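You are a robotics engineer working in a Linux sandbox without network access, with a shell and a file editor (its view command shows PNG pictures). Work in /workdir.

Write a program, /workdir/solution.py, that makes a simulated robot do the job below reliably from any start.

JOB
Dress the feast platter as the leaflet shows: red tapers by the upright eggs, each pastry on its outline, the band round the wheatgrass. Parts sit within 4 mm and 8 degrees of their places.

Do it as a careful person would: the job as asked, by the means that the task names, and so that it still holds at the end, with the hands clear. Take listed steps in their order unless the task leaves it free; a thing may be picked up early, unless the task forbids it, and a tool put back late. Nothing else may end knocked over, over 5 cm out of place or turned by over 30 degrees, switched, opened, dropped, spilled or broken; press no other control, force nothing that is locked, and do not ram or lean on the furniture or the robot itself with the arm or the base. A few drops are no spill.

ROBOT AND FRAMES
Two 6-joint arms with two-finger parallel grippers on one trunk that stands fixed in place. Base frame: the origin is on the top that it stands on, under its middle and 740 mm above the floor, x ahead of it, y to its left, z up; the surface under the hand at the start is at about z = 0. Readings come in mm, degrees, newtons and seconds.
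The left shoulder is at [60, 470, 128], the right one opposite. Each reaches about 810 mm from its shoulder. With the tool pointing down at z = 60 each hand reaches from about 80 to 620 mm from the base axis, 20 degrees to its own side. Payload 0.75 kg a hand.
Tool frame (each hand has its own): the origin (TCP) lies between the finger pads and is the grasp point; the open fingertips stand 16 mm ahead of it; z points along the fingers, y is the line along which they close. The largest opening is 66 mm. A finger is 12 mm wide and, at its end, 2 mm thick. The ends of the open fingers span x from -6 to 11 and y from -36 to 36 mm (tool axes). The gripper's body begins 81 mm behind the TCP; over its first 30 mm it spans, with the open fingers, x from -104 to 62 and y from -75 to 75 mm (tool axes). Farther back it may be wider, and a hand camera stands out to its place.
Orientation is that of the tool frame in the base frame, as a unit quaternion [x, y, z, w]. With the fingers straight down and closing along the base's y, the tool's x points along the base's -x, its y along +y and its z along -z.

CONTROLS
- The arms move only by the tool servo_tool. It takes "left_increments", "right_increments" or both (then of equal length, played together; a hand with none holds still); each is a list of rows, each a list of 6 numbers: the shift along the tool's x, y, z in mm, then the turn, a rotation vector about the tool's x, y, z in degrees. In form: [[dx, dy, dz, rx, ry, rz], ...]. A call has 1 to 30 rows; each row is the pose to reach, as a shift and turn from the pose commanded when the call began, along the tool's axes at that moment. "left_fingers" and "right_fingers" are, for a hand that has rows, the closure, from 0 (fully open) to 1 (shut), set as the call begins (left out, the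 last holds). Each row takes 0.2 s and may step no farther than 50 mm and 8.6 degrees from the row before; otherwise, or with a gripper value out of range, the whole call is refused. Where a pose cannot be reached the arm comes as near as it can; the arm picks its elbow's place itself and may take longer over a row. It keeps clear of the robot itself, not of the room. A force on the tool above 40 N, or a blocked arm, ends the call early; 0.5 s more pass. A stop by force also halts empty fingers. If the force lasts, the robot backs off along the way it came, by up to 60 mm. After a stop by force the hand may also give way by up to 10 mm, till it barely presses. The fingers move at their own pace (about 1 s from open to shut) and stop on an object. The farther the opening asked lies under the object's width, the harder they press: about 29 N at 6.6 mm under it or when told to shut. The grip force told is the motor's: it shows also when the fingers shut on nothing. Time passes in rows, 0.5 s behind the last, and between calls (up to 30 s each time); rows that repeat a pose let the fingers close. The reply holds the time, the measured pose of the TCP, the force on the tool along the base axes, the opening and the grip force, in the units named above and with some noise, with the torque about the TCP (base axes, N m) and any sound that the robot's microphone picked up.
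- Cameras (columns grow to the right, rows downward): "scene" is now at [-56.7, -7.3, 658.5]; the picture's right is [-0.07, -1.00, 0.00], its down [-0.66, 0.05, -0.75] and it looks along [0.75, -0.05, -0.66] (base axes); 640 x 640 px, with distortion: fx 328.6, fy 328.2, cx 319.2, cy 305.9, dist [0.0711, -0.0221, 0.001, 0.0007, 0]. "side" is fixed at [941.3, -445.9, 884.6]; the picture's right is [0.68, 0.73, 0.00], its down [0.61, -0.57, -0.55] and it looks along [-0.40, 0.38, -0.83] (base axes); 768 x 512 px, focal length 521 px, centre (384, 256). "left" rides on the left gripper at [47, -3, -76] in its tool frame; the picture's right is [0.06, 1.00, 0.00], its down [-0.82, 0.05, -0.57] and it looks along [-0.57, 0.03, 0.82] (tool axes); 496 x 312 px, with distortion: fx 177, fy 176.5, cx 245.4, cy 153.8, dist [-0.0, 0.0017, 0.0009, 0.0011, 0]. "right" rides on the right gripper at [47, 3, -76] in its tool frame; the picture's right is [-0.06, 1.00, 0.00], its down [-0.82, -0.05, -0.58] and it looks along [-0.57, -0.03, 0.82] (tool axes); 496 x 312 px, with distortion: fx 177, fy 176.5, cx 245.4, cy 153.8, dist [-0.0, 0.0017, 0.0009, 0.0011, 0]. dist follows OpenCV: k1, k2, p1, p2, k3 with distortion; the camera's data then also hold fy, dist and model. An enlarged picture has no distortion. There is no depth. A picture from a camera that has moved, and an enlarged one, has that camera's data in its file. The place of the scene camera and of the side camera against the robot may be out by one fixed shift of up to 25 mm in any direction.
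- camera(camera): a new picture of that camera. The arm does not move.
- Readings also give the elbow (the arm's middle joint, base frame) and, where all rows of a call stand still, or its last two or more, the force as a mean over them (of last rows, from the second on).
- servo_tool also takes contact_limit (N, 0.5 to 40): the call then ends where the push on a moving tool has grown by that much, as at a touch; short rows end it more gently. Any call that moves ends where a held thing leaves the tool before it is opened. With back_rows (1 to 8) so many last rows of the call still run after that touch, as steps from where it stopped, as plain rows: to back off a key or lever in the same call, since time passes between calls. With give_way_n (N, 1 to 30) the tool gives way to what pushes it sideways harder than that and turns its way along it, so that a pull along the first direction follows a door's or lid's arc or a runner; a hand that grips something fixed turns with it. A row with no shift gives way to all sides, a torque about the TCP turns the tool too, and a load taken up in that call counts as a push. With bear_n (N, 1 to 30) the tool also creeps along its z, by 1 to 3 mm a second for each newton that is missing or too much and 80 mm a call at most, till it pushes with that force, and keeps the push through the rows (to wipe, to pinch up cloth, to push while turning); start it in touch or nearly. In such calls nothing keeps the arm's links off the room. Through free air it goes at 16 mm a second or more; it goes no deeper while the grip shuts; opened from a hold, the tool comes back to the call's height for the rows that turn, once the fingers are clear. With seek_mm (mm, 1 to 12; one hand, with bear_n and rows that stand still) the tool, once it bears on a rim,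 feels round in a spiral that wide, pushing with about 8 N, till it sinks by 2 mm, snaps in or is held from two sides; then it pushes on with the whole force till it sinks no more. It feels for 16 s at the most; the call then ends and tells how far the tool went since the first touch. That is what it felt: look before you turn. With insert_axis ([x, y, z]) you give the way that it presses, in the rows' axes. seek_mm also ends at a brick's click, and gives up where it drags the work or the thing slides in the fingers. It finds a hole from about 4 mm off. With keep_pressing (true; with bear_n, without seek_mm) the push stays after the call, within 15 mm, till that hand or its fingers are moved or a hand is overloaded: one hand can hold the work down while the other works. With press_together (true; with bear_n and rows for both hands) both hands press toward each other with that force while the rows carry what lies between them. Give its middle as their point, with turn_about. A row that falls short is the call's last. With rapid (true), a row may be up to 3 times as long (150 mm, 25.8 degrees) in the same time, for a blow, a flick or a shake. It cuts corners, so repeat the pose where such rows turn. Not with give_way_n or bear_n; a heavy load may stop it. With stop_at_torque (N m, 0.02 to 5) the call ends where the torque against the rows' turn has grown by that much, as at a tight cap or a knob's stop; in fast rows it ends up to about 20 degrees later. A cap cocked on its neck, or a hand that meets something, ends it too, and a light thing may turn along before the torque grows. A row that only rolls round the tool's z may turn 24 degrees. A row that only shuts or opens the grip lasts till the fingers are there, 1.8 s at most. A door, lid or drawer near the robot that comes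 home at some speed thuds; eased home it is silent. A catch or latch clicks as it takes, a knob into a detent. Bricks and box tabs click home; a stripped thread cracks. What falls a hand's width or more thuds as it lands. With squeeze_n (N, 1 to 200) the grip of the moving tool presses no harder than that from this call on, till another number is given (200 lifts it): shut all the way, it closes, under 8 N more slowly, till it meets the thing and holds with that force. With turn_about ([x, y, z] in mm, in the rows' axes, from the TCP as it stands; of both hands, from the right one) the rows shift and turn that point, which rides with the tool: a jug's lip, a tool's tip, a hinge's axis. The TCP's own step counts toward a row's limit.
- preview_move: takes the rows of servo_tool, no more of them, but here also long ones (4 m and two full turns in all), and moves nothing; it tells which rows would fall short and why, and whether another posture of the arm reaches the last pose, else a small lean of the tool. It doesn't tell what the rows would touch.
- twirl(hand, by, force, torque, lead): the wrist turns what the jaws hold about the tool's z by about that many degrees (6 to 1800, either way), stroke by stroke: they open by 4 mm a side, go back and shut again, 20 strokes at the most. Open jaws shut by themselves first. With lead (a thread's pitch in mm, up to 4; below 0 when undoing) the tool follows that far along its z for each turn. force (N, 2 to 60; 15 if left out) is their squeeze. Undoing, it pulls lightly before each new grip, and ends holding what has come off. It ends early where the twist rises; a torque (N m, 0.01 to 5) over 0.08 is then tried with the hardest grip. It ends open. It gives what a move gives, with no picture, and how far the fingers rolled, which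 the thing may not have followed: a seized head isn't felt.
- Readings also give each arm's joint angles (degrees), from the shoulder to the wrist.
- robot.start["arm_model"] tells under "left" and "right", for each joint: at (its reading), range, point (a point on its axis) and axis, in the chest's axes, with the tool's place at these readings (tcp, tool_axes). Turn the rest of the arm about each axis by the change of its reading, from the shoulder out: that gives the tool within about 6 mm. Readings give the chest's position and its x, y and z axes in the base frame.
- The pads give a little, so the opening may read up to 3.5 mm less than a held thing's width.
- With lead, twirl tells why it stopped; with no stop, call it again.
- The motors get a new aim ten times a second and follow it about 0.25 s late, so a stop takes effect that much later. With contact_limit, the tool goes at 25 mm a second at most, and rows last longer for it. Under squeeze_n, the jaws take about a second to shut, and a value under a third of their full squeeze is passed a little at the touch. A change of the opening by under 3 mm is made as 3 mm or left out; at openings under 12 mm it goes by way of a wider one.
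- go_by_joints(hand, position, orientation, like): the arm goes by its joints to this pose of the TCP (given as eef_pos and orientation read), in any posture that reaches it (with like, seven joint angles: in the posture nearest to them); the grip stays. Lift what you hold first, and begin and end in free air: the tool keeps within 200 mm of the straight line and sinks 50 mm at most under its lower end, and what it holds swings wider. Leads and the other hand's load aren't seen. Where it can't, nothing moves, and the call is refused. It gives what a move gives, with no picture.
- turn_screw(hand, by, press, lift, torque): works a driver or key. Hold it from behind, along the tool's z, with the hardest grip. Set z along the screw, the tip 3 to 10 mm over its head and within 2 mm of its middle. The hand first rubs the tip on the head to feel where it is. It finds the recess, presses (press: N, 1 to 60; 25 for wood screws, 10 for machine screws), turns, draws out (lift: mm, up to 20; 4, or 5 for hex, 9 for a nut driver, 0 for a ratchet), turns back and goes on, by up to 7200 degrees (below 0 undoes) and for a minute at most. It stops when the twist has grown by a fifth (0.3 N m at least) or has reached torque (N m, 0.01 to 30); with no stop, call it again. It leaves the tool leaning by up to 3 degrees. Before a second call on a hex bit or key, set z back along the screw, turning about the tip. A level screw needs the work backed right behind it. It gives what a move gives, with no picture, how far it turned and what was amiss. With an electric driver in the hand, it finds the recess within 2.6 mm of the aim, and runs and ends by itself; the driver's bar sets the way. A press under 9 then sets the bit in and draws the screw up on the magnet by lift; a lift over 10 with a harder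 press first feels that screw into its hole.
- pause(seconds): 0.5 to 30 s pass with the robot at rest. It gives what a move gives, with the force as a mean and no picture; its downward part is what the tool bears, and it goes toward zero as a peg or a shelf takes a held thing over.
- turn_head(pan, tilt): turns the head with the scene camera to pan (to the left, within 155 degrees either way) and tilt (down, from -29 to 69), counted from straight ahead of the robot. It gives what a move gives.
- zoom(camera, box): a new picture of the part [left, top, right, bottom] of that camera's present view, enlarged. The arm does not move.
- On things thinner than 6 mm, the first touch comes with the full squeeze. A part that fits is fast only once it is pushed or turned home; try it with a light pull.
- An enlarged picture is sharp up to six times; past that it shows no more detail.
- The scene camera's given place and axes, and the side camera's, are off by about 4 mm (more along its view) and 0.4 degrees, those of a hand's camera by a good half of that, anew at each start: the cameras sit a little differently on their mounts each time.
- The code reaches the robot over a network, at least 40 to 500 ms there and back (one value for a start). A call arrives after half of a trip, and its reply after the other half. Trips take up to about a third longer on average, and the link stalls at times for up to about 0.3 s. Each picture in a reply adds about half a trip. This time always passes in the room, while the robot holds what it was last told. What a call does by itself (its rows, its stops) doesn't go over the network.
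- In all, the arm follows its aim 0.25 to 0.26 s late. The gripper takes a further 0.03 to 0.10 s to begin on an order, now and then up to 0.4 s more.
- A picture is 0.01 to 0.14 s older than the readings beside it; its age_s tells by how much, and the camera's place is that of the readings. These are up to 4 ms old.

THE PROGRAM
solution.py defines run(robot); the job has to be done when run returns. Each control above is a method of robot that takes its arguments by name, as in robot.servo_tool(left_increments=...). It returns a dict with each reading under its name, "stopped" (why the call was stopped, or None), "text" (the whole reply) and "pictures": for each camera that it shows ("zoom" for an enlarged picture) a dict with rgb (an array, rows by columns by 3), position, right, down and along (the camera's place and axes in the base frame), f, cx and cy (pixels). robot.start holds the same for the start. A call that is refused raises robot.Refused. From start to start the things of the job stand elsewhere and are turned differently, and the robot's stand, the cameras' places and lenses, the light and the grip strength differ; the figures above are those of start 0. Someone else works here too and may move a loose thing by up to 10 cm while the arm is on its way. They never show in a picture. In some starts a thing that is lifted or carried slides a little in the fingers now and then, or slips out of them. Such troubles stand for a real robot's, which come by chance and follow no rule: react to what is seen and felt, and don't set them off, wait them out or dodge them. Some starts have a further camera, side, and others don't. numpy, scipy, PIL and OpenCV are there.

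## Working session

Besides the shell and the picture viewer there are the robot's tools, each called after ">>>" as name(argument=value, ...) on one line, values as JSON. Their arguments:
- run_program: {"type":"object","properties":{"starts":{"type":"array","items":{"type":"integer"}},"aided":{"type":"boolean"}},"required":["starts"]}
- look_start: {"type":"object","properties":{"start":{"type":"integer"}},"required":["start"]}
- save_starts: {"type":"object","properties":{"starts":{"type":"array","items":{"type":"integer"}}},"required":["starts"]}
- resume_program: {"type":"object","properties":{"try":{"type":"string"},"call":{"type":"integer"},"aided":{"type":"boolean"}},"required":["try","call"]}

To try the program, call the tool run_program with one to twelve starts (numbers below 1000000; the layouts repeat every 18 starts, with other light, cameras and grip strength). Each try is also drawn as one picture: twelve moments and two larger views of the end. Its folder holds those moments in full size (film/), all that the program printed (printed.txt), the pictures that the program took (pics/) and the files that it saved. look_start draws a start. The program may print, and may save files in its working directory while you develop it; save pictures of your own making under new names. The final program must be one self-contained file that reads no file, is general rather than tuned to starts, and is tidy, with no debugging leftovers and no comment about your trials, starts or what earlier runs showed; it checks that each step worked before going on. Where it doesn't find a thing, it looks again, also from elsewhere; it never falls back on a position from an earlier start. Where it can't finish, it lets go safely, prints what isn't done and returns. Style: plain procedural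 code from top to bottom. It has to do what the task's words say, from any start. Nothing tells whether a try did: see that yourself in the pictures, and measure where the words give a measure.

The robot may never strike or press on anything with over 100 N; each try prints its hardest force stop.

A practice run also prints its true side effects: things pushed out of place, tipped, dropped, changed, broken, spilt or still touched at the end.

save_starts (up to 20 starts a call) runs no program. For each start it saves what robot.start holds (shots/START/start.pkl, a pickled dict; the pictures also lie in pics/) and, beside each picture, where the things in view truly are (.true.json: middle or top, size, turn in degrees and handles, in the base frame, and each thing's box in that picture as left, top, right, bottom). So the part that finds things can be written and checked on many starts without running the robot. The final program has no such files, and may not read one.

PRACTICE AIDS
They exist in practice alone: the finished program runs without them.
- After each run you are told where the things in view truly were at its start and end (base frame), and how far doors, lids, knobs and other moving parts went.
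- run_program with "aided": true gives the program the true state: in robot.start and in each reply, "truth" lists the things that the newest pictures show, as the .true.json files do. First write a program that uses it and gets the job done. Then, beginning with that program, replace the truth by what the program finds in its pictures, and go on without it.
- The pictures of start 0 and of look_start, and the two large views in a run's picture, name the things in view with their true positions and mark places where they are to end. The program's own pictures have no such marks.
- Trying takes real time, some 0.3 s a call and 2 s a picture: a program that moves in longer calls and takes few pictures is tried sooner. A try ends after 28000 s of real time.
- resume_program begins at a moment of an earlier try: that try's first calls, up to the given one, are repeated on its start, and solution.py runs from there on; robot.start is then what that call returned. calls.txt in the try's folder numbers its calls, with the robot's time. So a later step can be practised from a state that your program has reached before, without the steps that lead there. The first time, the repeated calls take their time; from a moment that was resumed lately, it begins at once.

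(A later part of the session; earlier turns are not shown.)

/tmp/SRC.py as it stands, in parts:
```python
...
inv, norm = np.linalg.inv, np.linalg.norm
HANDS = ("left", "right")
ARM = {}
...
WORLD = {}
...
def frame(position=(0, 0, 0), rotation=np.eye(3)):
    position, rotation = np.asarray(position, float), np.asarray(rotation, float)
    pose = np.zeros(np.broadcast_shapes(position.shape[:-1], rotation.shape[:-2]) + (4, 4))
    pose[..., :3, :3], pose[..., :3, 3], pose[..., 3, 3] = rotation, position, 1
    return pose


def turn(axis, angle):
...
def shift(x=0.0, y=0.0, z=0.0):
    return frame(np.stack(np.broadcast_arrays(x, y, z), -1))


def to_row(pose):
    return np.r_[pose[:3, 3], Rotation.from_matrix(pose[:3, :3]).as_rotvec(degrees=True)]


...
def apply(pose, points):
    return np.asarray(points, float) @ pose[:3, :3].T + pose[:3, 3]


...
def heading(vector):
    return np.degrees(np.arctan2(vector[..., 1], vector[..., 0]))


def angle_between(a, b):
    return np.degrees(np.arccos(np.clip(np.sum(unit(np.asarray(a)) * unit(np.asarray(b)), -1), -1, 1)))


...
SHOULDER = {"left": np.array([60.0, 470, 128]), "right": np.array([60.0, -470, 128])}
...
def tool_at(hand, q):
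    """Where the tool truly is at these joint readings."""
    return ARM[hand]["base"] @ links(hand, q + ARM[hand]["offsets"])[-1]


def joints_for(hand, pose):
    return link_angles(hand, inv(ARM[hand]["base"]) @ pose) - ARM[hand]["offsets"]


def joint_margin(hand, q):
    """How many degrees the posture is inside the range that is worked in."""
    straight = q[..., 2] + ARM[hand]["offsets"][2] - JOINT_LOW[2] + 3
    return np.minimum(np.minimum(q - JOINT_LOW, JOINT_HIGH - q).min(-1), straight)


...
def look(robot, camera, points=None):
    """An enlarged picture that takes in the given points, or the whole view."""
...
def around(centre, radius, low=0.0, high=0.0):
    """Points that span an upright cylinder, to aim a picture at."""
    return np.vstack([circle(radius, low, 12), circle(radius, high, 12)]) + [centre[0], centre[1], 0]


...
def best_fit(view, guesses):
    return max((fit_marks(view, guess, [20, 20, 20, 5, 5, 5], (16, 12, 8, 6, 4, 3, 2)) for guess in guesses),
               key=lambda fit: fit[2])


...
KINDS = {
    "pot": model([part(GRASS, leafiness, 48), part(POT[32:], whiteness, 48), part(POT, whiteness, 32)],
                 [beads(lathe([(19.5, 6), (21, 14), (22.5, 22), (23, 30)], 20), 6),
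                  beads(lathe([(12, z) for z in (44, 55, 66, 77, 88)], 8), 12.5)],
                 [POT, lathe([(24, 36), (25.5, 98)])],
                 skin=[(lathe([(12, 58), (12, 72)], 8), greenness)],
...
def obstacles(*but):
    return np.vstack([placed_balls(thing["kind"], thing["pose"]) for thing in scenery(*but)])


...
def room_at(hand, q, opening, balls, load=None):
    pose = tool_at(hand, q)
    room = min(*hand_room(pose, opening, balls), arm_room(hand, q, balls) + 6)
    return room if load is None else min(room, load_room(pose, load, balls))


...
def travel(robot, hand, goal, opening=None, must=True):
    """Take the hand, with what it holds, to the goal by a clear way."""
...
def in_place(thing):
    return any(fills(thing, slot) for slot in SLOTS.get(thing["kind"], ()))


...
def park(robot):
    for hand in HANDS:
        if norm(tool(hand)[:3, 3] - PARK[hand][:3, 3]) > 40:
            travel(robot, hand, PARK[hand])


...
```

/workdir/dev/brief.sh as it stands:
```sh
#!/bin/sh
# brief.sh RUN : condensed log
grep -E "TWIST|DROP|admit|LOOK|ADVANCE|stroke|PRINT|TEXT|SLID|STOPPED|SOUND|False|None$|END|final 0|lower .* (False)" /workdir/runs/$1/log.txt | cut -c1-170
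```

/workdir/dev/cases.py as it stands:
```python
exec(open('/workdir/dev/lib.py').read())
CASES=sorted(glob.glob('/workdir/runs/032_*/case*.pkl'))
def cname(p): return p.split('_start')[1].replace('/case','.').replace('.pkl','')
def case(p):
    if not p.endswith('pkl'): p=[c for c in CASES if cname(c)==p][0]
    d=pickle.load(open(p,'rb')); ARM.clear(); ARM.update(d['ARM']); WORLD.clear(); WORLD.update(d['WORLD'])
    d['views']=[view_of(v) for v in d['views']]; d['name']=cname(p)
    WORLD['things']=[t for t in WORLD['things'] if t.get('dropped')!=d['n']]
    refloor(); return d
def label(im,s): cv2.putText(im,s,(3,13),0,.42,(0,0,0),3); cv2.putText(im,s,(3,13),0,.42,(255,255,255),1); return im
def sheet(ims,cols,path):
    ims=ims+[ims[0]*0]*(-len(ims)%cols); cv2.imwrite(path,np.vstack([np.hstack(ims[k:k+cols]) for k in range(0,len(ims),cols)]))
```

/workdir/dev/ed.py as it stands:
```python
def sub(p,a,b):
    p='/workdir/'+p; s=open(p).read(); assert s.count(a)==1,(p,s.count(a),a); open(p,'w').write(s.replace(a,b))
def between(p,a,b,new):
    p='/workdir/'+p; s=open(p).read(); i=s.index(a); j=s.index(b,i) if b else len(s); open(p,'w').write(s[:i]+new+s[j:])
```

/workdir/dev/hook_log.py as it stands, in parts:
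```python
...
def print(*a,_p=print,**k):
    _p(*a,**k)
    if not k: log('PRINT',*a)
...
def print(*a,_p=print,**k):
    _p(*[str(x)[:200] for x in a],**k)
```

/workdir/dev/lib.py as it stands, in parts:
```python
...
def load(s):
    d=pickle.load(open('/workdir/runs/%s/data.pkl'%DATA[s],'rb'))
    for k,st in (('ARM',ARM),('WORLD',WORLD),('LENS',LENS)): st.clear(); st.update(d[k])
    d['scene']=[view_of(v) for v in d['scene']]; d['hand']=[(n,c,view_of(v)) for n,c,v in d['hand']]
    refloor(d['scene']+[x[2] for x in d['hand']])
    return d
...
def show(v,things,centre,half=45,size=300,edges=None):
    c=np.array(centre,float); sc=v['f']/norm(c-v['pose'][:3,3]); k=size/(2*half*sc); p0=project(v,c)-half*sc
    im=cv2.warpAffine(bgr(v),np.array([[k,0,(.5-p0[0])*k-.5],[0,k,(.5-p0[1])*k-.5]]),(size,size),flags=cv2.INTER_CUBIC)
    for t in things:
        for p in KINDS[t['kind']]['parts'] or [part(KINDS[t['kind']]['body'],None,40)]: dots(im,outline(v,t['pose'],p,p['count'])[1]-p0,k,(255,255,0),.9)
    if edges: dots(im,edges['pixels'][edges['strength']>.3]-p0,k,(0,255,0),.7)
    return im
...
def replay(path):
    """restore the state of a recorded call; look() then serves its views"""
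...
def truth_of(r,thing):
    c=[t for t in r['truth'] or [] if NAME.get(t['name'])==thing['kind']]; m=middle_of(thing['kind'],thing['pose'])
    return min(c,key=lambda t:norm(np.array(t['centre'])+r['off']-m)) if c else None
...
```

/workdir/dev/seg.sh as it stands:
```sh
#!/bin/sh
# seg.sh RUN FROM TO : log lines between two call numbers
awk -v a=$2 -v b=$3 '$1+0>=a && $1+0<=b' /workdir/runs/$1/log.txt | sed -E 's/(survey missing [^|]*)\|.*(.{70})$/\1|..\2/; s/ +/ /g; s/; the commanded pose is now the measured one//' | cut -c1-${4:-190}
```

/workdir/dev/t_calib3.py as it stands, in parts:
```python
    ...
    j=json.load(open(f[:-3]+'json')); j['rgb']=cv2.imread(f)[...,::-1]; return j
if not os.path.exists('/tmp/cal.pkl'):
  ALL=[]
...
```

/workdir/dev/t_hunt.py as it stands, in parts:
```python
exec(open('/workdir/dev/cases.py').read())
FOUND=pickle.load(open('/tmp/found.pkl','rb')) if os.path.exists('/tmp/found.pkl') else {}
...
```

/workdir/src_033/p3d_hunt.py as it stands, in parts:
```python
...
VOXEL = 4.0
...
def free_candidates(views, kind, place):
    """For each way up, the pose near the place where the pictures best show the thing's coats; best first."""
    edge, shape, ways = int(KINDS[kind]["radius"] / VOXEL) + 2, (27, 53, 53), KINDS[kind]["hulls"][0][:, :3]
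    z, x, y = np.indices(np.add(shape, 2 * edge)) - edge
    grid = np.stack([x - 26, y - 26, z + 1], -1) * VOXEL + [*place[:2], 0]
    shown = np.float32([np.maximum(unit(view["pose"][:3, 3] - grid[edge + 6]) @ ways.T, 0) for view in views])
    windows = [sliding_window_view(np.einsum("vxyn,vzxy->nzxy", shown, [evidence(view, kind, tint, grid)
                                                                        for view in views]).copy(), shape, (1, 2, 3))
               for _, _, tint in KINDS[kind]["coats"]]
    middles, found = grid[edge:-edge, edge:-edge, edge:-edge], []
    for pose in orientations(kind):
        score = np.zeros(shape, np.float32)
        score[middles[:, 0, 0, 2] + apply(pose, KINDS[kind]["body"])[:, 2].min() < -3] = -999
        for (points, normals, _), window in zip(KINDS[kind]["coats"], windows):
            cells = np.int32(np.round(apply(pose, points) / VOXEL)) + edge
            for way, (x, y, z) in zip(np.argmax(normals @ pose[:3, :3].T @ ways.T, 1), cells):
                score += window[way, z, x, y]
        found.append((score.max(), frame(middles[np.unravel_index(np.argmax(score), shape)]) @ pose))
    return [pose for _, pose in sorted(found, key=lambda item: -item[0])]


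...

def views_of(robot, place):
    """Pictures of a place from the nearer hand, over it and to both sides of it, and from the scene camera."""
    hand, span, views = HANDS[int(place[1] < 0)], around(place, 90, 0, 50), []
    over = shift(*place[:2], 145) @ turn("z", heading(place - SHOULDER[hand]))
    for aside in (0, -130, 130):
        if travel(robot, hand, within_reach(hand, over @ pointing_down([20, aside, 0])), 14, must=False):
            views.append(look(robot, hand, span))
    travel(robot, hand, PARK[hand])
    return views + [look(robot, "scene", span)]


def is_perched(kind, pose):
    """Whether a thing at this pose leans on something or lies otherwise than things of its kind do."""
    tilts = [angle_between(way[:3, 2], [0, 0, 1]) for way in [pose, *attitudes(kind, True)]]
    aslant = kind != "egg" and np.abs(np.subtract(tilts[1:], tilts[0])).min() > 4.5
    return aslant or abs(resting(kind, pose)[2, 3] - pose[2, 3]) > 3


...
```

```bash
cd /workdir && grep -E "held|inspect" runs/033_start395/log.txt | grep err | awk '$1+0>210 && $1+0<720' | sed -E 's/^ *([0-9]+).*(held|inspect).*err (\[[^]]*\]).*/\1 \2 \3/; s/ +/ /g' | tr '\n' ';'; echo; cat runs/033_start395/pics/{299,300,301}_zoom.json 2>/dev/null
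```

```text
213 inspect [ 1.2 -0.1 -3.3];224 held [ 1.9 -0.2 -3.6];228 held [ 1.2 -0.6 -3.9];230 held [ 1.4 0.2 -3.5];232 held [ 1.3 -0.7 -3.9];273 inspect [ 2.1 -3.7 -3.2];284 held [ 1.4 -0.6 -2.4];312 inspect [ 0.4 0.2 -3.7];356 inspect [ 0.6 0.6 -3.8];365 held [ 1.1 -0. -3.2];369 held [ 0.6 -0.3 -3.8];377 held [ 1.7 -0. -3.2];381 held [ 1.7 -0.1 -3.1];384 held [ 1.1 -0.3 -3.8];387 held [ 1.5 -0.1 -3.4];404 inspect [ 1.5 0.6 -3.7];411 held [ 1.4 0.9 -3.6];416 held [ 1.1 -0.4 -3.2];424 held [ 1.9 0.3 -3.8];428 held [ 2. -1.2 -4.1];431 held [ 1.2 0.1 -4.2];436 held [ 1.7 -0.2 -7.3];440 held [ 2.5 0.2 -4.5];448 held [ 2.1 0.5 -5. ];453 held [ 2.6 0.3 -6.7];457 held [ 2.3 -0.4 -4.8];464 held [ 1.9 0.4 -5.2];469 held [ 2. 1.1 -6. ];482 inspect [ 1.5 0.8 -3.7];489 held [ 1.8 0.7 -3.2];493 held [ 0.5 1. -3.6];498 held [ 0.3 1.4 -3.4];500 held [ 1. 1. -3.8];549 inspect [ 0. 0.3 -2.8];566 held [ 1. 0.6 -4.3];642 inspect [ 0.8 0.1 -2.8];656 held [ 1.8 1.2 -2.1];660 held [ 0.9 0.4 -3.8];664 held [ 0.6 0.9 -2.9];667 held [-0.5 0.1 -2.6];682 inspect [-0.4 0.3 -3.3];691 held [0. 0.6 4.4];695 held [1.5 0. 3.5];697 held [ 2.1 -0.3 4.6];701 held [ 0.7 0.6 -4.6];
{"position": [-71.6, -7.1, 637.8], "right": [-0.0805, -0.9968, 0.0], "down": [-0.8055, 0.0651, -0.589], "along": [0.5871, -0.0474, -0.8081], "f": 1467.4, "cx": 326.1, "cy": 541.3, "age_s": 0.013}
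```

```bash
cd /workdir && cat > /tmp/a.py <<'E'
exec(open('/workdir/dev/cases.py').read())
np.set_printoptions(precision=2)
ALL=pickle.load(open('/tmp/cal.pkl','rb'))
run,hand,S,arm,P=[a for a in ALL if '395' in a[0]][0]
d=case('runs/033_start395/case0305.pkl')
print(ARM['left']['offsets'],to_row(frame(-SHOULDER['left'])@ARM['left']['base']@frame(SHOULDER['left'])))
print(ARM['right']['offsets'],to_row(frame(-SHOULDER['right'])@ARM['right']['base']@frame(SHOULDER['right'])))
for q,seen,root in S:
    X=tool_at(hand,q)@ARM[hand]['mount']@seen; print(q,X[:3,3]-P[:3,3],to_row(X@inv(P))[3:])
for f in sorted(glob.glob('runs/033_start395/rec*'))[:400]:
    if 'inspect' not in f: continue
    r=replay(f); v=r['views'][0]
    if v['camera']!='left': continue
    X,I,c=best_fit(v,[WORLD['platter']])
    if c>40: print(f[-16:],c,v['q'],X[:3,3]-WORLD['platter'][:3,3],to_row(X@inv(WORLD['platter']))[3:])
E
python3 /tmp/a.py
```

```text
[ 0.68  0.29  0.28 -1.25  2.87 -0.02] [16.99 -5.28  0.16  0.08 -0.24 -0.03]
[ 0.28 -0.3   0.21 -1.84 -2.19 -0.66] [-5.18 -2.91  0.33 -0.16  0.27  0.01]
[ 34.26  28.04  48.27 -29.28  94.9  -63.82] [ 0.56 -0.06 -0.4 ] [ 0.05  0.02 -0.05]
[  41.12   -4.14  110.18   10.13   31.75 -117.05] [-0.07  1.06  0.55] [0.15 0.08 0.  ]
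[ 39.85  22.63  83.2  -37.03  27.19 -70.6 ] [-0.03 -0.08 -0.23] [0.05 0.03 0.01]
[ 29.76  39.52  50.4   39.64  98.27 -29.46] [ 0.02 -0.31  0.08] [-0.1   0.02  0.  ]
[ 12.66   2.2  113.4   61.17  50.03 -10.63] [-0.21  1.09  0.56] [0.04 0.   0.01]
[41.45 21.58 71.91 10.93 94.56 16.23] [ 0.1  -0.41 -0.06] [ 0.05 -0.14  0.03]
[45.24 21.73 85.15 47.59 29.91 73.9 ] [-0.81 -0.14 -0.01] [0.09 0.08 0.04]
[ 34.55  48.27  36.09  49.23  76.98 133.7 ] [-0.31 -1.97  0.69] [-0.09  0.15 -0.28]
[  4.36  10.8   88.93  42.4   69.13 155.84] [-0.05  1.43  0.81] [ 0.07  0.1  -0.01]
0272_inspect.pkl 47 [ 47.18  60.49  30.62 -34.62  62.9   70.9 ] [ 0.43 -3.92 -0.76] [ 0.79 -0.32  0.06]
0311_inspect.pkl 65 [ 37.68  45.43  51.21  11.03  72.39 -54.73] [-0.67 -0.26  0.97] [-0.56  0.45 -0.27]
0355_inspect.pkl 92 [ 38.08  42.25  57.07   9.64  65.74 -56.75] [-0.79 -0.3   1.04] [-0.76  0.59 -0.36]
0641_inspect.pkl 104 [54.69 52.13 37.98 -1.8  79.11 68.42] [-0.33 -0.9  -0.22] [ 0.31  0.03 -0.03]
0681_inspect.pkl 51 [ 45.47  51.31  46.23 -25.4   52.99  57.57] [-0.22 -0.57 -0.82] [ 0.46 -0.01  0.22]
0829_inspect.pkl 57 [  53.62   44.82   52.35   -4.47   70.37 -124.18] [-0.35 -0.84 -0.97] [ 0.76  0.29 -0.22]
0860_inspect.pkl 63 [31.67 53.81 39.78 32.04 76.91 88.19] [-0.29 -1.26 -2.97] [ 0.85 -2.02 -0.23]
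1051_inspect.pkl 77 [54.33 46.97 47.38 -7.35 76.77 54.56] [-0.54 -0.47 -0.92] [0.39 0.15 0.04]
1084_inspect.pkl 67 [38.6  53.74 34.16  7.95 78.58 84.62] [ 0.4  -2.89 -0.93] [ 0.18 -0.34 -0.19]
1161_inspect.pkl 87 [54.8  49.29 44.15 -2.31 75.85 69.89] [-0.26 -1.19 -0.61] [-0.18 -0.08 -0.23]
1192_inspect.pkl 54 [ 36.45  45.99  51.29  21.47  72.09 105.48] [-0.43 -0.46 -0.72] [ 0.01 -0.5   0.01]
1248_inspect.pkl 71 [ 33.82  54.89  36.08  19.39  68.07 120.27] [-0.28 -1.93  3.36] [-1.64  0.36 -0.34]
1272_inspect.pkl 69 [ 33.93  55.05  35.64  19.1   68.36 120.78] [-0.21 -2.01  3.42] [-1.74  0.43 -0.35]
1403_inspect.pkl 76 [56.66 50.59 42.49 -9.1  78.23 66.16] [-0.34 -1.   -0.5 ] [ 0.02 -0.31 -0.16]
1434_inspect.pkl 60 [ 36.21  51.64  41.56  21.45  77.79 102.55] [ 0.15 -1.22 -0.08] [-0.19 -0.03  0.05]
1544_inspect.pkl 110 [50.95 50.2  41.03 -6.38 72.68 45.47] [-0.47 -0.83 -0.75] [0.22 0.08 0.02]
1612_inspect.pkl 138 [ 55.03  52.52  37.38 -20.04  79.71  41.66] [-0.5  -0.85  0.79] [-0.22 -0.19 -0.1 ]
```

```bash
cd /workdir && cat > /tmp/b.py <<'E'
exec(open('/workdir/dev/cases.py').read())
np.set_printoptions(precision=2)
ALL=pickle.load(open('/tmp/cal.pkl','rb')); X={}
for run,hand,S,arm,P in ALL:
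    if run[5:8] not in('032','033'): continue
    rows=[]
    for f in sorted(glob.glob(run+'/case*.pkl')):
        if len(rows)>=15: break
        d=pickle.load(open(f,'rb'))
        if norm((d['place']-d['WORLD']['platter'][:3,3])[:2])>150 or d['views'][0]['camera']!=hand: continue
        d=case(f)
        for v in d['views']:
            if v['camera']!=hand: continue
            seen,I,c=best_fit(v,[WORLD['platter']])
            if c>100:
                spread = 9 * inv(I) + np.diag([0.3] * 3 + [0.08] * 3) ** 2
                rows.append((v['q'],inv(v['pose'])@seen,np.linalg.cholesky(inv(spread)).T,WORLD['platter']))
    if rows:
        X[run,hand]=([(*s,P) for s in S],rows,dict(ARM[hand]))
        e=np.array([np.r_[(tool_at(hand,q)@ARM[hand]['mount']@s)[:3,3]-p[:3,3],to_row(tool_at(hand,q)@ARM[hand]['mount']@s@inv(p))[3:]] for q,s,_,p in rows if q[2]<29]+[np.zeros(6)])
        print(run[5:],hand[0],len(rows),len(e)-1,'base',to_row(frame(-SHOULDER[hand])@ARM[hand]['base']@frame(SHOULDER[hand]))[:2]-d['off'][:2],'dq',ARM[hand]['offsets'].round(1),'err',np.median(e,0),'ang %.2f'%np.abs(ARM[hand]['angles']-ARM[hand]['q']).max(),flush=True)
pickle.dump(X,open('/tmp/cal2.pkl','wb'))
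E
python3 /tmp/b.py
```

```text
032_start0 l 11 11 base [-7.02 -1.81] dq [-0.5  0.4 -0.2  0.9 -1.   1.5] err [ 0.19 -0.43  0.06 -0.08 -0.17 -0.04] ang 0.12
032_start0 r 3 3 base [ 3.23 -1.27] dq [ 0.5 -0.2 -0.1 -0.8  0.5  2.3] err [-0.04  0.18  0.13  0.03 -0.03  0.01] ang 0.16
032_start1 l 6 6 base [-0.08  1.45] dq [-0.8 -0.   0.1  2.4 -0.3 -2.7] err [ 0.23 -0.25  0.15 -0.1  -0.26  0.03] ang 0.16
032_start1 r 3 3 base [8.81 0.91] dq [ 0.3  0.2  0.2 -1.3  2.4  0.2] err [ 0.48  1.6   0.23  0.1  -0.18  0.09] ang 0.13
032_start12 l 14 14 base [-2.18 -8.63] dq [ 1.6  0.1 -0.2 -6.7 -0.3  0.9] err [ 0.51 -0.87  0.9  -0.07 -0.22 -0.27] ang 0.12
032_start12 r 3 3 base [-4.76 -4.1 ] dq [-0.9  0.2  0.1  3.5 -1.7  1.9] err [ 0.71  0.48  0.47  0.02 -0.06  0.1 ] ang 0.24
032_start14 l 13 13 base [7.43 3.39] dq [-0.9  0.3 -0.1  2.8  2.4  1. ] err [ 0.05 -0.69  0.29 -0.01 -0.1   0.05] ang 0.16
032_start14 r 3 3 base [-12.89  -2.85] dq [-0.8  0.9 -0.2  2.9 -3.7  1.5] err [ 0.28 -4.63  1.49 -0.   -0.28 -0.4 ] ang 0.13
032_start3 r 8 8 base [2.14 2.7 ] dq [ 0.5  0.3  0.2 -2.   0.7  1.6] err [ 0.53  0.33  0.21  0.08 -0.01  0.09] ang 0.13
032_start4 l 13 13 base [4.22 2.78] dq [-0.1 -0.7 -0.5  1.   1.5  3.8] err [-0.2  -0.45  0.08 -0.1  -0.05 -0.03] ang 0.18
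032_start4 r 3 3 base [-5.59 -0.96] dq [-1.  -0.  -0.4  3.  -0.6 -2.1] err [ 0.29  0.3   0.11  0.01 -0.02  0.21] ang 0.08
032_start5 l 6 5 base [-1.53  0.62] dq [ 0.7  0.2  0.3 -1.5 -1.4 -0.6] err [-0.03 -0.01 -0.06  0.01 -0.16  0.03] ang 0.16
032_start5 r 7 5 base [-3.33  2.41] dq [-0.   0.3 -0.3 -0.5 -0.   0.2] err [ 0.07 -0.02  0.04  0.04 -0.11 -0.  ] ang 0.06
032_start7 l 8 7 base [1.15 2.07] dq [-1.1  0.7  0.1  3.4  0.2 -0.4] err [-0.14  0.22  0.15 -0.05 -0.04 -0.1 ] ang 0.17
032_start7 r 6 6 base [-4.07 -1.51] dq [-0.2 -0.1 -0.3  0.9 -0.9  0.9] err [0.   0.25 0.49 0.16 0.   0.02] ang 0.10
032_start8 l 15 15 base [ 0.74 -3.07] dq [ 0.7 -0.2 -0.2 -2.4  0.6  1.8] err [ 0.24 -0.49  0.25 -0.05 -0.1  -0.05] ang 0.20
032_start8 r 3 3 base [-1.15  0.59] dq [ 0.3 -0.3 -0.1 -0.9 -0.4 -0.8] err [ 0.04 -0.1   0.08  0.14 -0.03  0.03] ang 0.18
032_start9 l 3 3 base [-2.57  0.94] dq [-1.4 -0.2 -0.   4.1 -0.6 -1.6] err [ 0.31 -0.71  0.34 -0.09 -0.32 -0.12] ang 0.15
032_start9 r 5 5 base [ 7.12 -0.4 ] dq [ 0.6  0.5 -0.  -1.5  1.9 -1.6] err [ 1.19  0.82  0.67  0.05 -0.07  0.09] ang 0.09
033_start378 r 9 5 base [2.57 0.13] dq [ 0.4 -0.1 -0.1 -0.8  0.5  2.3] err [ 0.25  0.46  0.21  0.05 -0.13 -0.01] ang 0.18
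033_start379 l 8 8 base [1.15 3.08] dq [-0.6 -0.2  0.2  2.4 -0.3 -2.9] err [ 0.16 -0.22  0.   -0.04 -0.12  0.  ] ang 0.16
033_start381 r 3 0 base [ 5.78 -0.8 ] dq [ 1.   0.6  0.  -2.   0.7  1.5] err [0. 0. 0. 0. 0. 0.] ang 0.21
033_start382 l 4 4 base [ 1.28 -0.56] dq [-0.4 -0.5 -0.5  1.   1.5  3.9] err [ 0.    0.    0.12  0.   -0.18  0.  ] ang 0.13
033_start384 l 15 15 base [2.28 1.74] dq [-0.7  0.   0.1  2.3  0.4  1.9] err [ 0.04 -0.17  0.16 -0.12 -0.12  0.01] ang 0.14
033_start384 r 3 2 base [1.66 2.47] dq [ 0.5 -0.4 -0.2 -1.9  0.9 -0. ] err [ 0.25  0.53  0.16 -0.07 -0.02  0.06] ang 0.19
033_start385 r 15 4 base [-5.06 -0.85] dq [-0.3  0.  -0.3  0.8 -1.   1.5] err [ 0.06  0.24  0.43  0.13 -0.16  0.02] ang 0.11
033_start389 l 6 6 base [-3.54  2.41] dq [-0.6  0.6  0.1  2.3 -1.3 -0.8] err [ 0.14 -0.46 -0.25  0.04 -0.11 -0.04] ang 0.13
033_start389 r 17 17 base [-3.2   1.28] dq [ 0.5  0.5 -0.5 -1.5 -0.3 -1.4] err [ 0.01  0.03 -0.01  0.04 -0.12 -0.04] ang 0.14
033_start392 l 5 4 base [7.63 3.09] dq [-0.9  0.2 -0.1  2.8  2.5  0.5] err [ 0.   -0.67  0.68 -0.08 -0.15  0.06] ang 0.20
033_start393 l 4 4 base [-3.11 -2.33] dq [-0.4 -0.3  0.1  0.4 -0.3  1. ] err [ 0.39  0.    0.43 -0.   -0.17 -0.03] ang 0.17
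033_start393 r 4 3 base [0.79 0.25] dq [ 1.2 -0.2 -0.1 -3.  -0.3 -1.2] err [ 0.14 -0.24  0.37 -0.05 -0.33 -0.02] ang 0.13
033_start395 l 16 16 base [14.14  1.59] dq [ 0.7  0.3  0.3 -1.3  2.9 -0. ] err [ 0.42 -5.97  0.99  0.01 -0.27 -0.6 ] ang 0.18
```

```bash
cd /workdir; sh dev/brief.sh 033_start393 | sed -E 's/ +/ /g' | awk '$1+0>640 && $1+0<1050' | grep -v "result False\|STOPPED" | cut -c1-120 | awk 'NR<14 || /ADVANCE|PRINT|admit|True/'; n=$(grep "did not get" runs/033_start378/log.txt | head -1 | cut -d/ -f1); sh dev/seg.sh 033_start378 $((n-25)) $((n+30)) 150 | grep -v "route\|survey\|platter moved"
```

```text
 646/280 1252s LOOK fit [498.3 72.6 99.4] a 0.32 w 1 tilt 9 h 81.2 
 654/284 1291s LOOK fit [456.2 101.6 31.6] a 0.18 w 4 tilt 38 h 6.4 err [-5.4 30. 12.6] tilt 38/0
 654/284 1291s LOOK hunt pakhlava [607.6 -60. 0. ]
 662/288 1328s LOOK fit [ 534.5 -112.9 81.8] a 0.15 w 2 tilt 44 h 47.1 
 662/288 1328s LOOK hunt pakhlava [407.6 140. 0. ]
 670/292 1366s LOOK fit [451.2 100.7 28.1] a 0.24 w 4 tilt 10 h 13.0 err [-10.4 29. 9.1] tilt 10/0
 670/292 1366s ADVANCE ('pakhlava',) doubt 3.0
 670/292 1366s LOOK hunt pakhlava [511.6 281.8 0. ]
 678/296 1402s LOOK fit [605.5 193.1 47.5] a 0.24 w 1 tilt 69 h 4.8 
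 678/296 1402s LOOK hunt pakhlava [607.6 340. 0. ]
 686/300 1437s LOOK fit [501.5 302.8 109.6] a 0.20 w 1 tilt 76 h 73.7 
 686/300 1437s LOOK hunt pakhlava [407.6 340. 0. ]
 694/304 1471s LOOK fit [387.1 440.7 103.2] a 0.32 w 1 tilt 88 h 70.1 
 779/343 1849s PRINT Trouble: the pakhlava was not found
 799/361 1870s ADVANCE ('pakhlava',) doubt 4.0
 924/420 2432s PRINT Trouble: the pakhlava was not found
 944/438 2455s ADVANCE ('pakhlava',) doubt 5.0
 960/446 2534s LOOK result True ('pakhlava', np.True_)
 989/457 2596s ADVANCE ('shekerbura',) doubt 0.0
 998/458 2617s PRINT Trouble: a move was stopped: the held thing left the tool
1016/466 2644s LOOK result True ('shekerbura', np.False_)
1021/471 2644s ADVANCE ('shekerbura',) doubt 1.0
1049/482 2706s ADVANCE ('shekerbura',) doubt 0.0
 409/169 759s LOOK hunt egg [ 615.2 -230.9 61. ]
 417/173 776s LOOK fit [ 620.3 -224. 22.6] a 0.47 w 4 tilt 81 h 1.8 err [ 6.6 -1.2 -4.4] tilt 81/0
 417/173 776s LOOK result True ('egg', np.False_)
 422/178 776s ADVANCE ('egg',) doubt 1.0
 422/178 776s plan egg [ 677.9 -354.5 26.2] lean 22 19 open 66 61 final 0 [ 341.5 -235. 25.3]
 424/179 791s inspect change [-0.9 -1.2 1.1 -1.1 1.5 -0.3] err [0.5 1.5 1.2] tilt 104/101
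 424/179 791s plan egg [ 679.1 -355.7 26.8] lean 21 24 open 61 61 final 0 [ 341.5 -235. 25.3]
 426/179 795s settle [ 0.9 0.1 -0.6] n 0 F [-10.9 -2.1 -0.1]
 432/179 802s settle [2.7 0.2 6.1] n 5 F [-14.6 -2.8 -2. ]
 432/179 802s PRINT Trouble: the right hand did not get to its place
 434/179 804s fingers {'right': (66.0, 66.1, 0.0)}
 445/187 813s ADVANCE ('egg',) doubt 2.0
 445/187 813s plan egg [ 595. -215.6 18.2] lean 16 19 open 66 66 final 0 [ 294.7 -252. 25.3]
 447/188 822s inspect change [ 21. 3.2 17.1 -7.1 -81.1 20.2] err [0.7 1.2 0. ] tilt 1/0
 447/188 822s plan egg [ 614.5 -221.3 0.1] lean 26 25 open 61 61 final 1 [ 566.9 -166.8 7. ]
 453/188 832s settle [0.9 0.6 0.7] n 4 F [9.4 2.3 1.8]
 454/188 834s settle [-0.2 0.4 0.9] n 0 F [0.8 0.9 2.6]
 455/188 838s fingers {'right': (0.0, 39.8, 5.3)}
 458/190 839s held r0.71/1.0 s0.83/0.7 gap 39.8 moved [-0.2 -0.1 -0.4] [0.1 0.3 0. ] err [0.9 0.3 0.6] tilt 1/1
 458/190 839s plan egg [ 613.7 -221.1 24.6] lean 25 24 open None 61 final 1 [ 566.9 -166.8 7. ]
 462/193 843s held r0.66/1.0 s0.58/0.4 r0.68/1.0 r0.68/1.0 s0.67/0.4 gap 39.8 moved [ 0.3 0. -0.3] [-0. 0.1 0.1] err [0.3 0.2 1. ] tilt 0/1
```

```bash
cd /workdir && sh dev/brief.sh 033_start393 | sed -E 's/ +/ /g' | awk '$1+0>500 && $1+0<646' | cut -c1-130; sh dev/seg.sh 033_start393 950 962 150 | grep LOOK; cat > /tmp/a.py <<'E'
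exec(open('/workdir/dev/cases.py').read())
ims=[]
fs=[f for f in sorted(glob.glob('runs/033_start393/case*.pkl')) if 560<int(f[-8:-4])<646]
for f in fs[-3:-1]+['runs/033_start393/case0960.pkl','runs/033_start378/case0417.pkl']:
    d=case(f); b=d['found']; tr=truth_of(d,b); c=np.array(tr['centre']) if 'egg' in b['kind'] else [461,72,15]
    for v in d['views']: ims.append(label(show(v,[b],c,70,260),f[-8:-4]+' %.2f'%b['agreement']))
sheet(ims,4,'/tmp/a.png')
E
python3 /tmp/a.py
```

```text
 513/216 944s ADVANCE ('pakhlava',) doubt 0.0
 522/217 965s STOPPED stopped in row 5 (left hand): the held thing left the tool; the commanded pose is now the measured one
 522/217 965s PRINT Trouble: a move was stopped: stopped in row 5 (left hand): the held thing left the tool; the commanded pose is
 523/217 967s LOOK forget pakhlava [709.4 192.2 29.5]
 532/221 978s LOOK hunt pakhlava [709.2 192.2 39.8]
 540/225 993s LOOK fit [705.3 192.7 10.7] a 0.87 w 2 tilt 1 h 0.2 err [-1.3 1. -3.3] tilt 1/0
 540/225 993s LOOK result True ('pakhlava', np.False_)
 545/230 993s ADVANCE ('pakhlava',) doubt 1.0
 561/233 1039s DROP pakhlava [683.7 166.2 28.3] row 4 12
 563/233 1045s PRINT Trouble: the pakhlava slipped out
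 564/233 1046s LOOK forget pakhlava [683.3 166.2 32.3]
 573/237 1058s LOOK hunt pakhlava [683.4 166.3 42.5]
 581/241 1073s LOOK fit [681.7 166.7 10.4] a 0.86 w 2 tilt 1 h -0.1 err [-0.9 1.1 -3.6] tilt 1/0
 581/241 1073s LOOK result True ('pakhlava', np.False_)
 586/246 1073s ADVANCE ('pakhlava',) doubt 2.0
 597/249 1117s STOPPED stopped in row 13 (left hand): the held thing left the tool; the commanded pose is now the measured one
 597/249 1117s PRINT Trouble: the pakhlava slipped out
 598/249 1118s LOOK forget pakhlava [587.1 73.8 29.7]
 607/253 1130s LOOK hunt pakhlava [587.1 73.9 39.9]
 615/257 1146s LOOK fit [516.9 -4.3 109.1] a 0.19 w 2 tilt 41 h 79.6 
 615/257 1146s LOOK result False 
 630/272 1146s LOOK hunt pakhlava [587.1 73.9 39.9]
 638/276 1214s LOOK fit [550.1 -14.5 77.6] a 0.17 w 1 tilt 99 h 45.3 
 638/276 1214s LOOK result False 
 638/276 1214s LOOK hunt pakhlava [607.6 140. 0. ]
 952/442 2498s LOOK fit [604.9 191.9 48.8] a 0.25 w 1 tilt 71 h 5.7 
 960/446 2534s LOOK fit [584.7 85.3 20.8] a 0.63 w 4 tilt 20 h 0.3 err [ 1.1 0.7 -3.2] tilt 20/21
 960/446 2534s LOOK result True ('pakhlava', np.True_)
```

View /tmp/a.png

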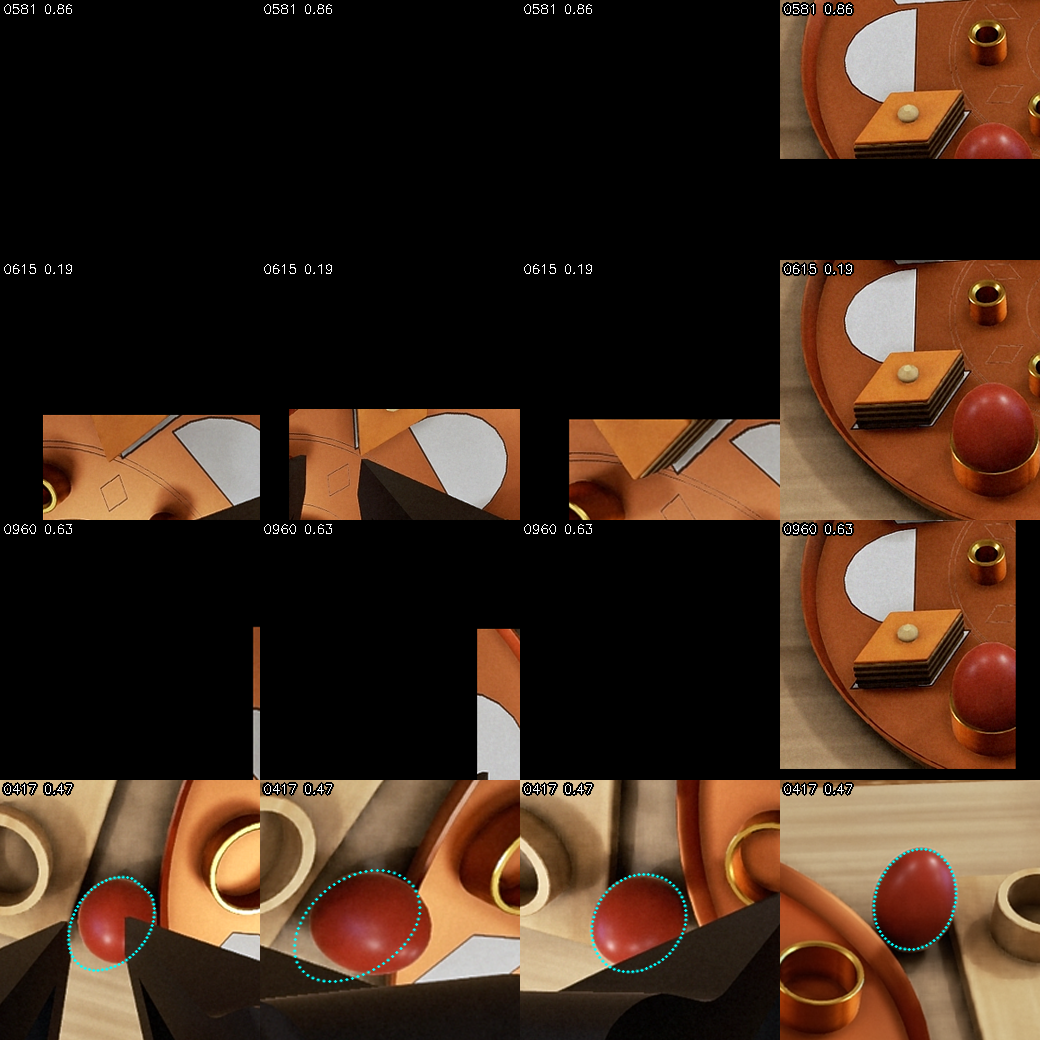

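```bash
cd /workdir && cat > /tmp/e.py <<'E'
exec(open('dev/ed.py').read())
between('src/p3d_hunt.py','def views_of(robot, place):','def is_perched','''def viewpoints(hand, place):
    """Clear poses over a place and to both sides of it, leaning as far as needed to keep the elbow well bent."""
    facing, balls = shift(*place[:2], 15) @ turn("z", heading(place - SHOULDER[hand])), obstacles()
    for aside in (0, -130, 130):
        poses = facing @ turn("y", range(0, -46, -5)) @ shift(20, aside, [[130], [170]]) @ turn("y", 180)
        for pose in poses.reshape(-1, 4, 4):
            q = joints_for(hand, pose)
            if q[2] > 42 and joint_margin(hand, q) > 0 and room_at(hand, q, 14, balls) > 15:
                yield pose
                break


def views_of(robot, place):
    """Pictures of a place from the hands that get near it and from the scene camera."""
    span, views = around(place, 90, 0, 50), []
    for hand in HANDS:
        for pose in viewpoints(hand, place):
            if travel(robot, hand, pose, 14, must=False):
                views.append(look(robot, hand, span))
        park(robot)
    return views + [look(robot, "scene", span)]


''')
sub('src/p3d_hunt.py','''    edge, shape, ways = int(KINDS[kind]["radius"] / VOXEL) + 2, (27, 53, 53), KINDS[kind]["hulls"][0][:, :3]
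''','''    edge, ways = int(KINDS[kind]["radius"] / VOXEL) + 2, KINDS[kind]["hulls"][0][:, :3]
    shape = (27 if kind == "band" else 16, 53, 53)
''')
E
cat dev/ed.py; python3 /tmp/e.py; grep -n "pointing_down" src/*.py; cat dev/t_perch.py | head -30; cat > /tmp/a.py <<'E'
exec(open('/workdir/dev/cases.py').read())
d=case('runs/033_start378/case0417.pkl')
print(WORLD['platter'][:3,3],[t['kind'] for t in WORLD['things'] if in_place(t)])
for x in (300,380,460,540,620,700):
    row=[]
    for y in (500,350,200,100,0,-100,-200,-350,-500):
        p=np.array([x,y,30.])
        row.append('|'.join(','.join('%d%s'%(round(angle_between(v[:3,2],[0,0,-1])),"'"*int(apply(inv(v),[x,y,15])[2]>150)) for v in viewpoints(h,p)) for h in HANDS).ljust(20))
    print(x,*row)
E
python3 /tmp/a.py
```

```text
def sub(p,a,b):
    p='/workdir/'+p; s=open(p).read(); assert s.count(a)==1,(p,s.count(a),a); open(p,'w').write(s.replace(a,b))
def between(p,a,b,new):
    p='/workdir/'+p; s=open(p).read(); i=s.index(a); j=s.index(b,i) if b else len(s); open(p,'w').write(s[:i]+new+s[j:])
src/p1_base.py:91:def pointing_down(position, yaw=0.0, lean=0.0, azimuth=0.0):
src/p5_calib.py:5:PARK = {hand: pointing_down([260, -520 * SIDE[hand], 260]) for hand in HANDS}
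__name__='x'; exec(open('/workdir/dev/t_hunt.py').read())
def turn_platter(robot,angle): move_platter(WORLD['platter']@turn('z',angle)); TURNS.append(angle)
def transfer(robot,hand,thing,slots):
    m=planned(hand,thing,slots); lean=lambda T:angle_between(T[:3,2],[0,0,-1])
    OUT.append('%s %s lean %.0f open %.0f '%(hand[0],thing['kind'][:14],lean(m['take']),m['opening'])+('-> %s tilt %.0f lean %.0f'%(m['goal'][:3,3].round(),angle_between(m['goal'][:3,2],[0,0,1]),lean(m['put'])) if 'put' in m else 'TWIST'))
    raise StopIteration
def look_around(*a): raise Trouble('look around')
for p in CASES:
    n=cname(p)
    if sys.argv[1:] and not any(n==a or n.split('.')[0]==a for a in sys.argv[1:]): continue
    f=FOUND[n]
    if f['agreement']<.33: continue
    d=case(p); kind=f['kind']; pose=shift(z=max(0,-height_over_ground(kind,f['pose'])))@f['pose']
    WORLD['things']=[t for t in WORLD['things'] if 'dropped' not in t and (not on_platter(t['pose']) or in_place(t))]
    for h in HANDS: ARM[h]['held']=None
    how="" if kind not in PASTRIES or pose[2,2]>0.75 else "overturned "
    t=dict(kind=how+kind,pose=pose,perched=is_perched(kind,pose)); WORLD['things'].append(t)
    if not on_platter(pose): WORLD['things']=[x for x in WORLD['things'] if x is t or x['kind']!=kind]
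    step=[s for s in STEPS if kind in s][0]; WORLD['abandoned']=[s for s in STEPS if s!=step]; WORLD['doubt']=1
    TURNS=[]; OUT=[]; t0=time.time(); r=norm(middle_of(kind,pose)[:2]-WORLD['platter'][:2,3])
    try:
        for _ in range(4): advance(None,step)
    except StopIteration: pass
    except Trouble as e: OUT.append('!!! %s'%e)
    print(n,kind[:4],'tilt %.0f h %.0f r %.0f'%(angle_between(pose[:3,2],[0,0,1]),height_over_ground(kind,pose),r),'%.0fs'%(time.time()-t0),TURNS,*OUT,flush=True)
[532.4 -49.8   5. ] ['pot', 'red taper', 'red taper', 'red taper', 'yellow taper', 'yellow taper', 'band', 'yellow taper']
300 10,0,5|              0,0|                 0,0|35               0',0|20              5|5                  20|0                 40|0,0,35'           |0,0,0               |0,0,0              
380 0,0,0'|              0,0,0|               0,0',0|35',40        0,0|25,25            10,10|10,10          25,25|0,0            40|0,0,0'            |0,0,0               |0,0,0              
460 0,0,0|               0,0,0|               0,0,0|45,45'         5,10,10|30,30'       20,20',20|20,20,20'  35,35|5,10,10        45',45'|0,0,0        |0,0,0               |0,0,0              
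540 0,0,0|               0,0,0|               5,10,10|             15,20,20|40,40,40'   25,30,30|25,30,30    35',40|15,20,20      |5,10,10             |0,0,0               |0,0,0              
620 10,10,10|            10,15,15|            20,20,20|            25,30,30|45',45'     35,40',40|35,40,40   45'|25,30,30         |20,20,20            |10,10,15            |5,10,10            
700 20,25,25|            25,25,25|            30,35,35|            40,40',40|           45',45',45'|45',45',45' |40,40,40'           |30,30,35            |25,25,25            |20,25,25           
```

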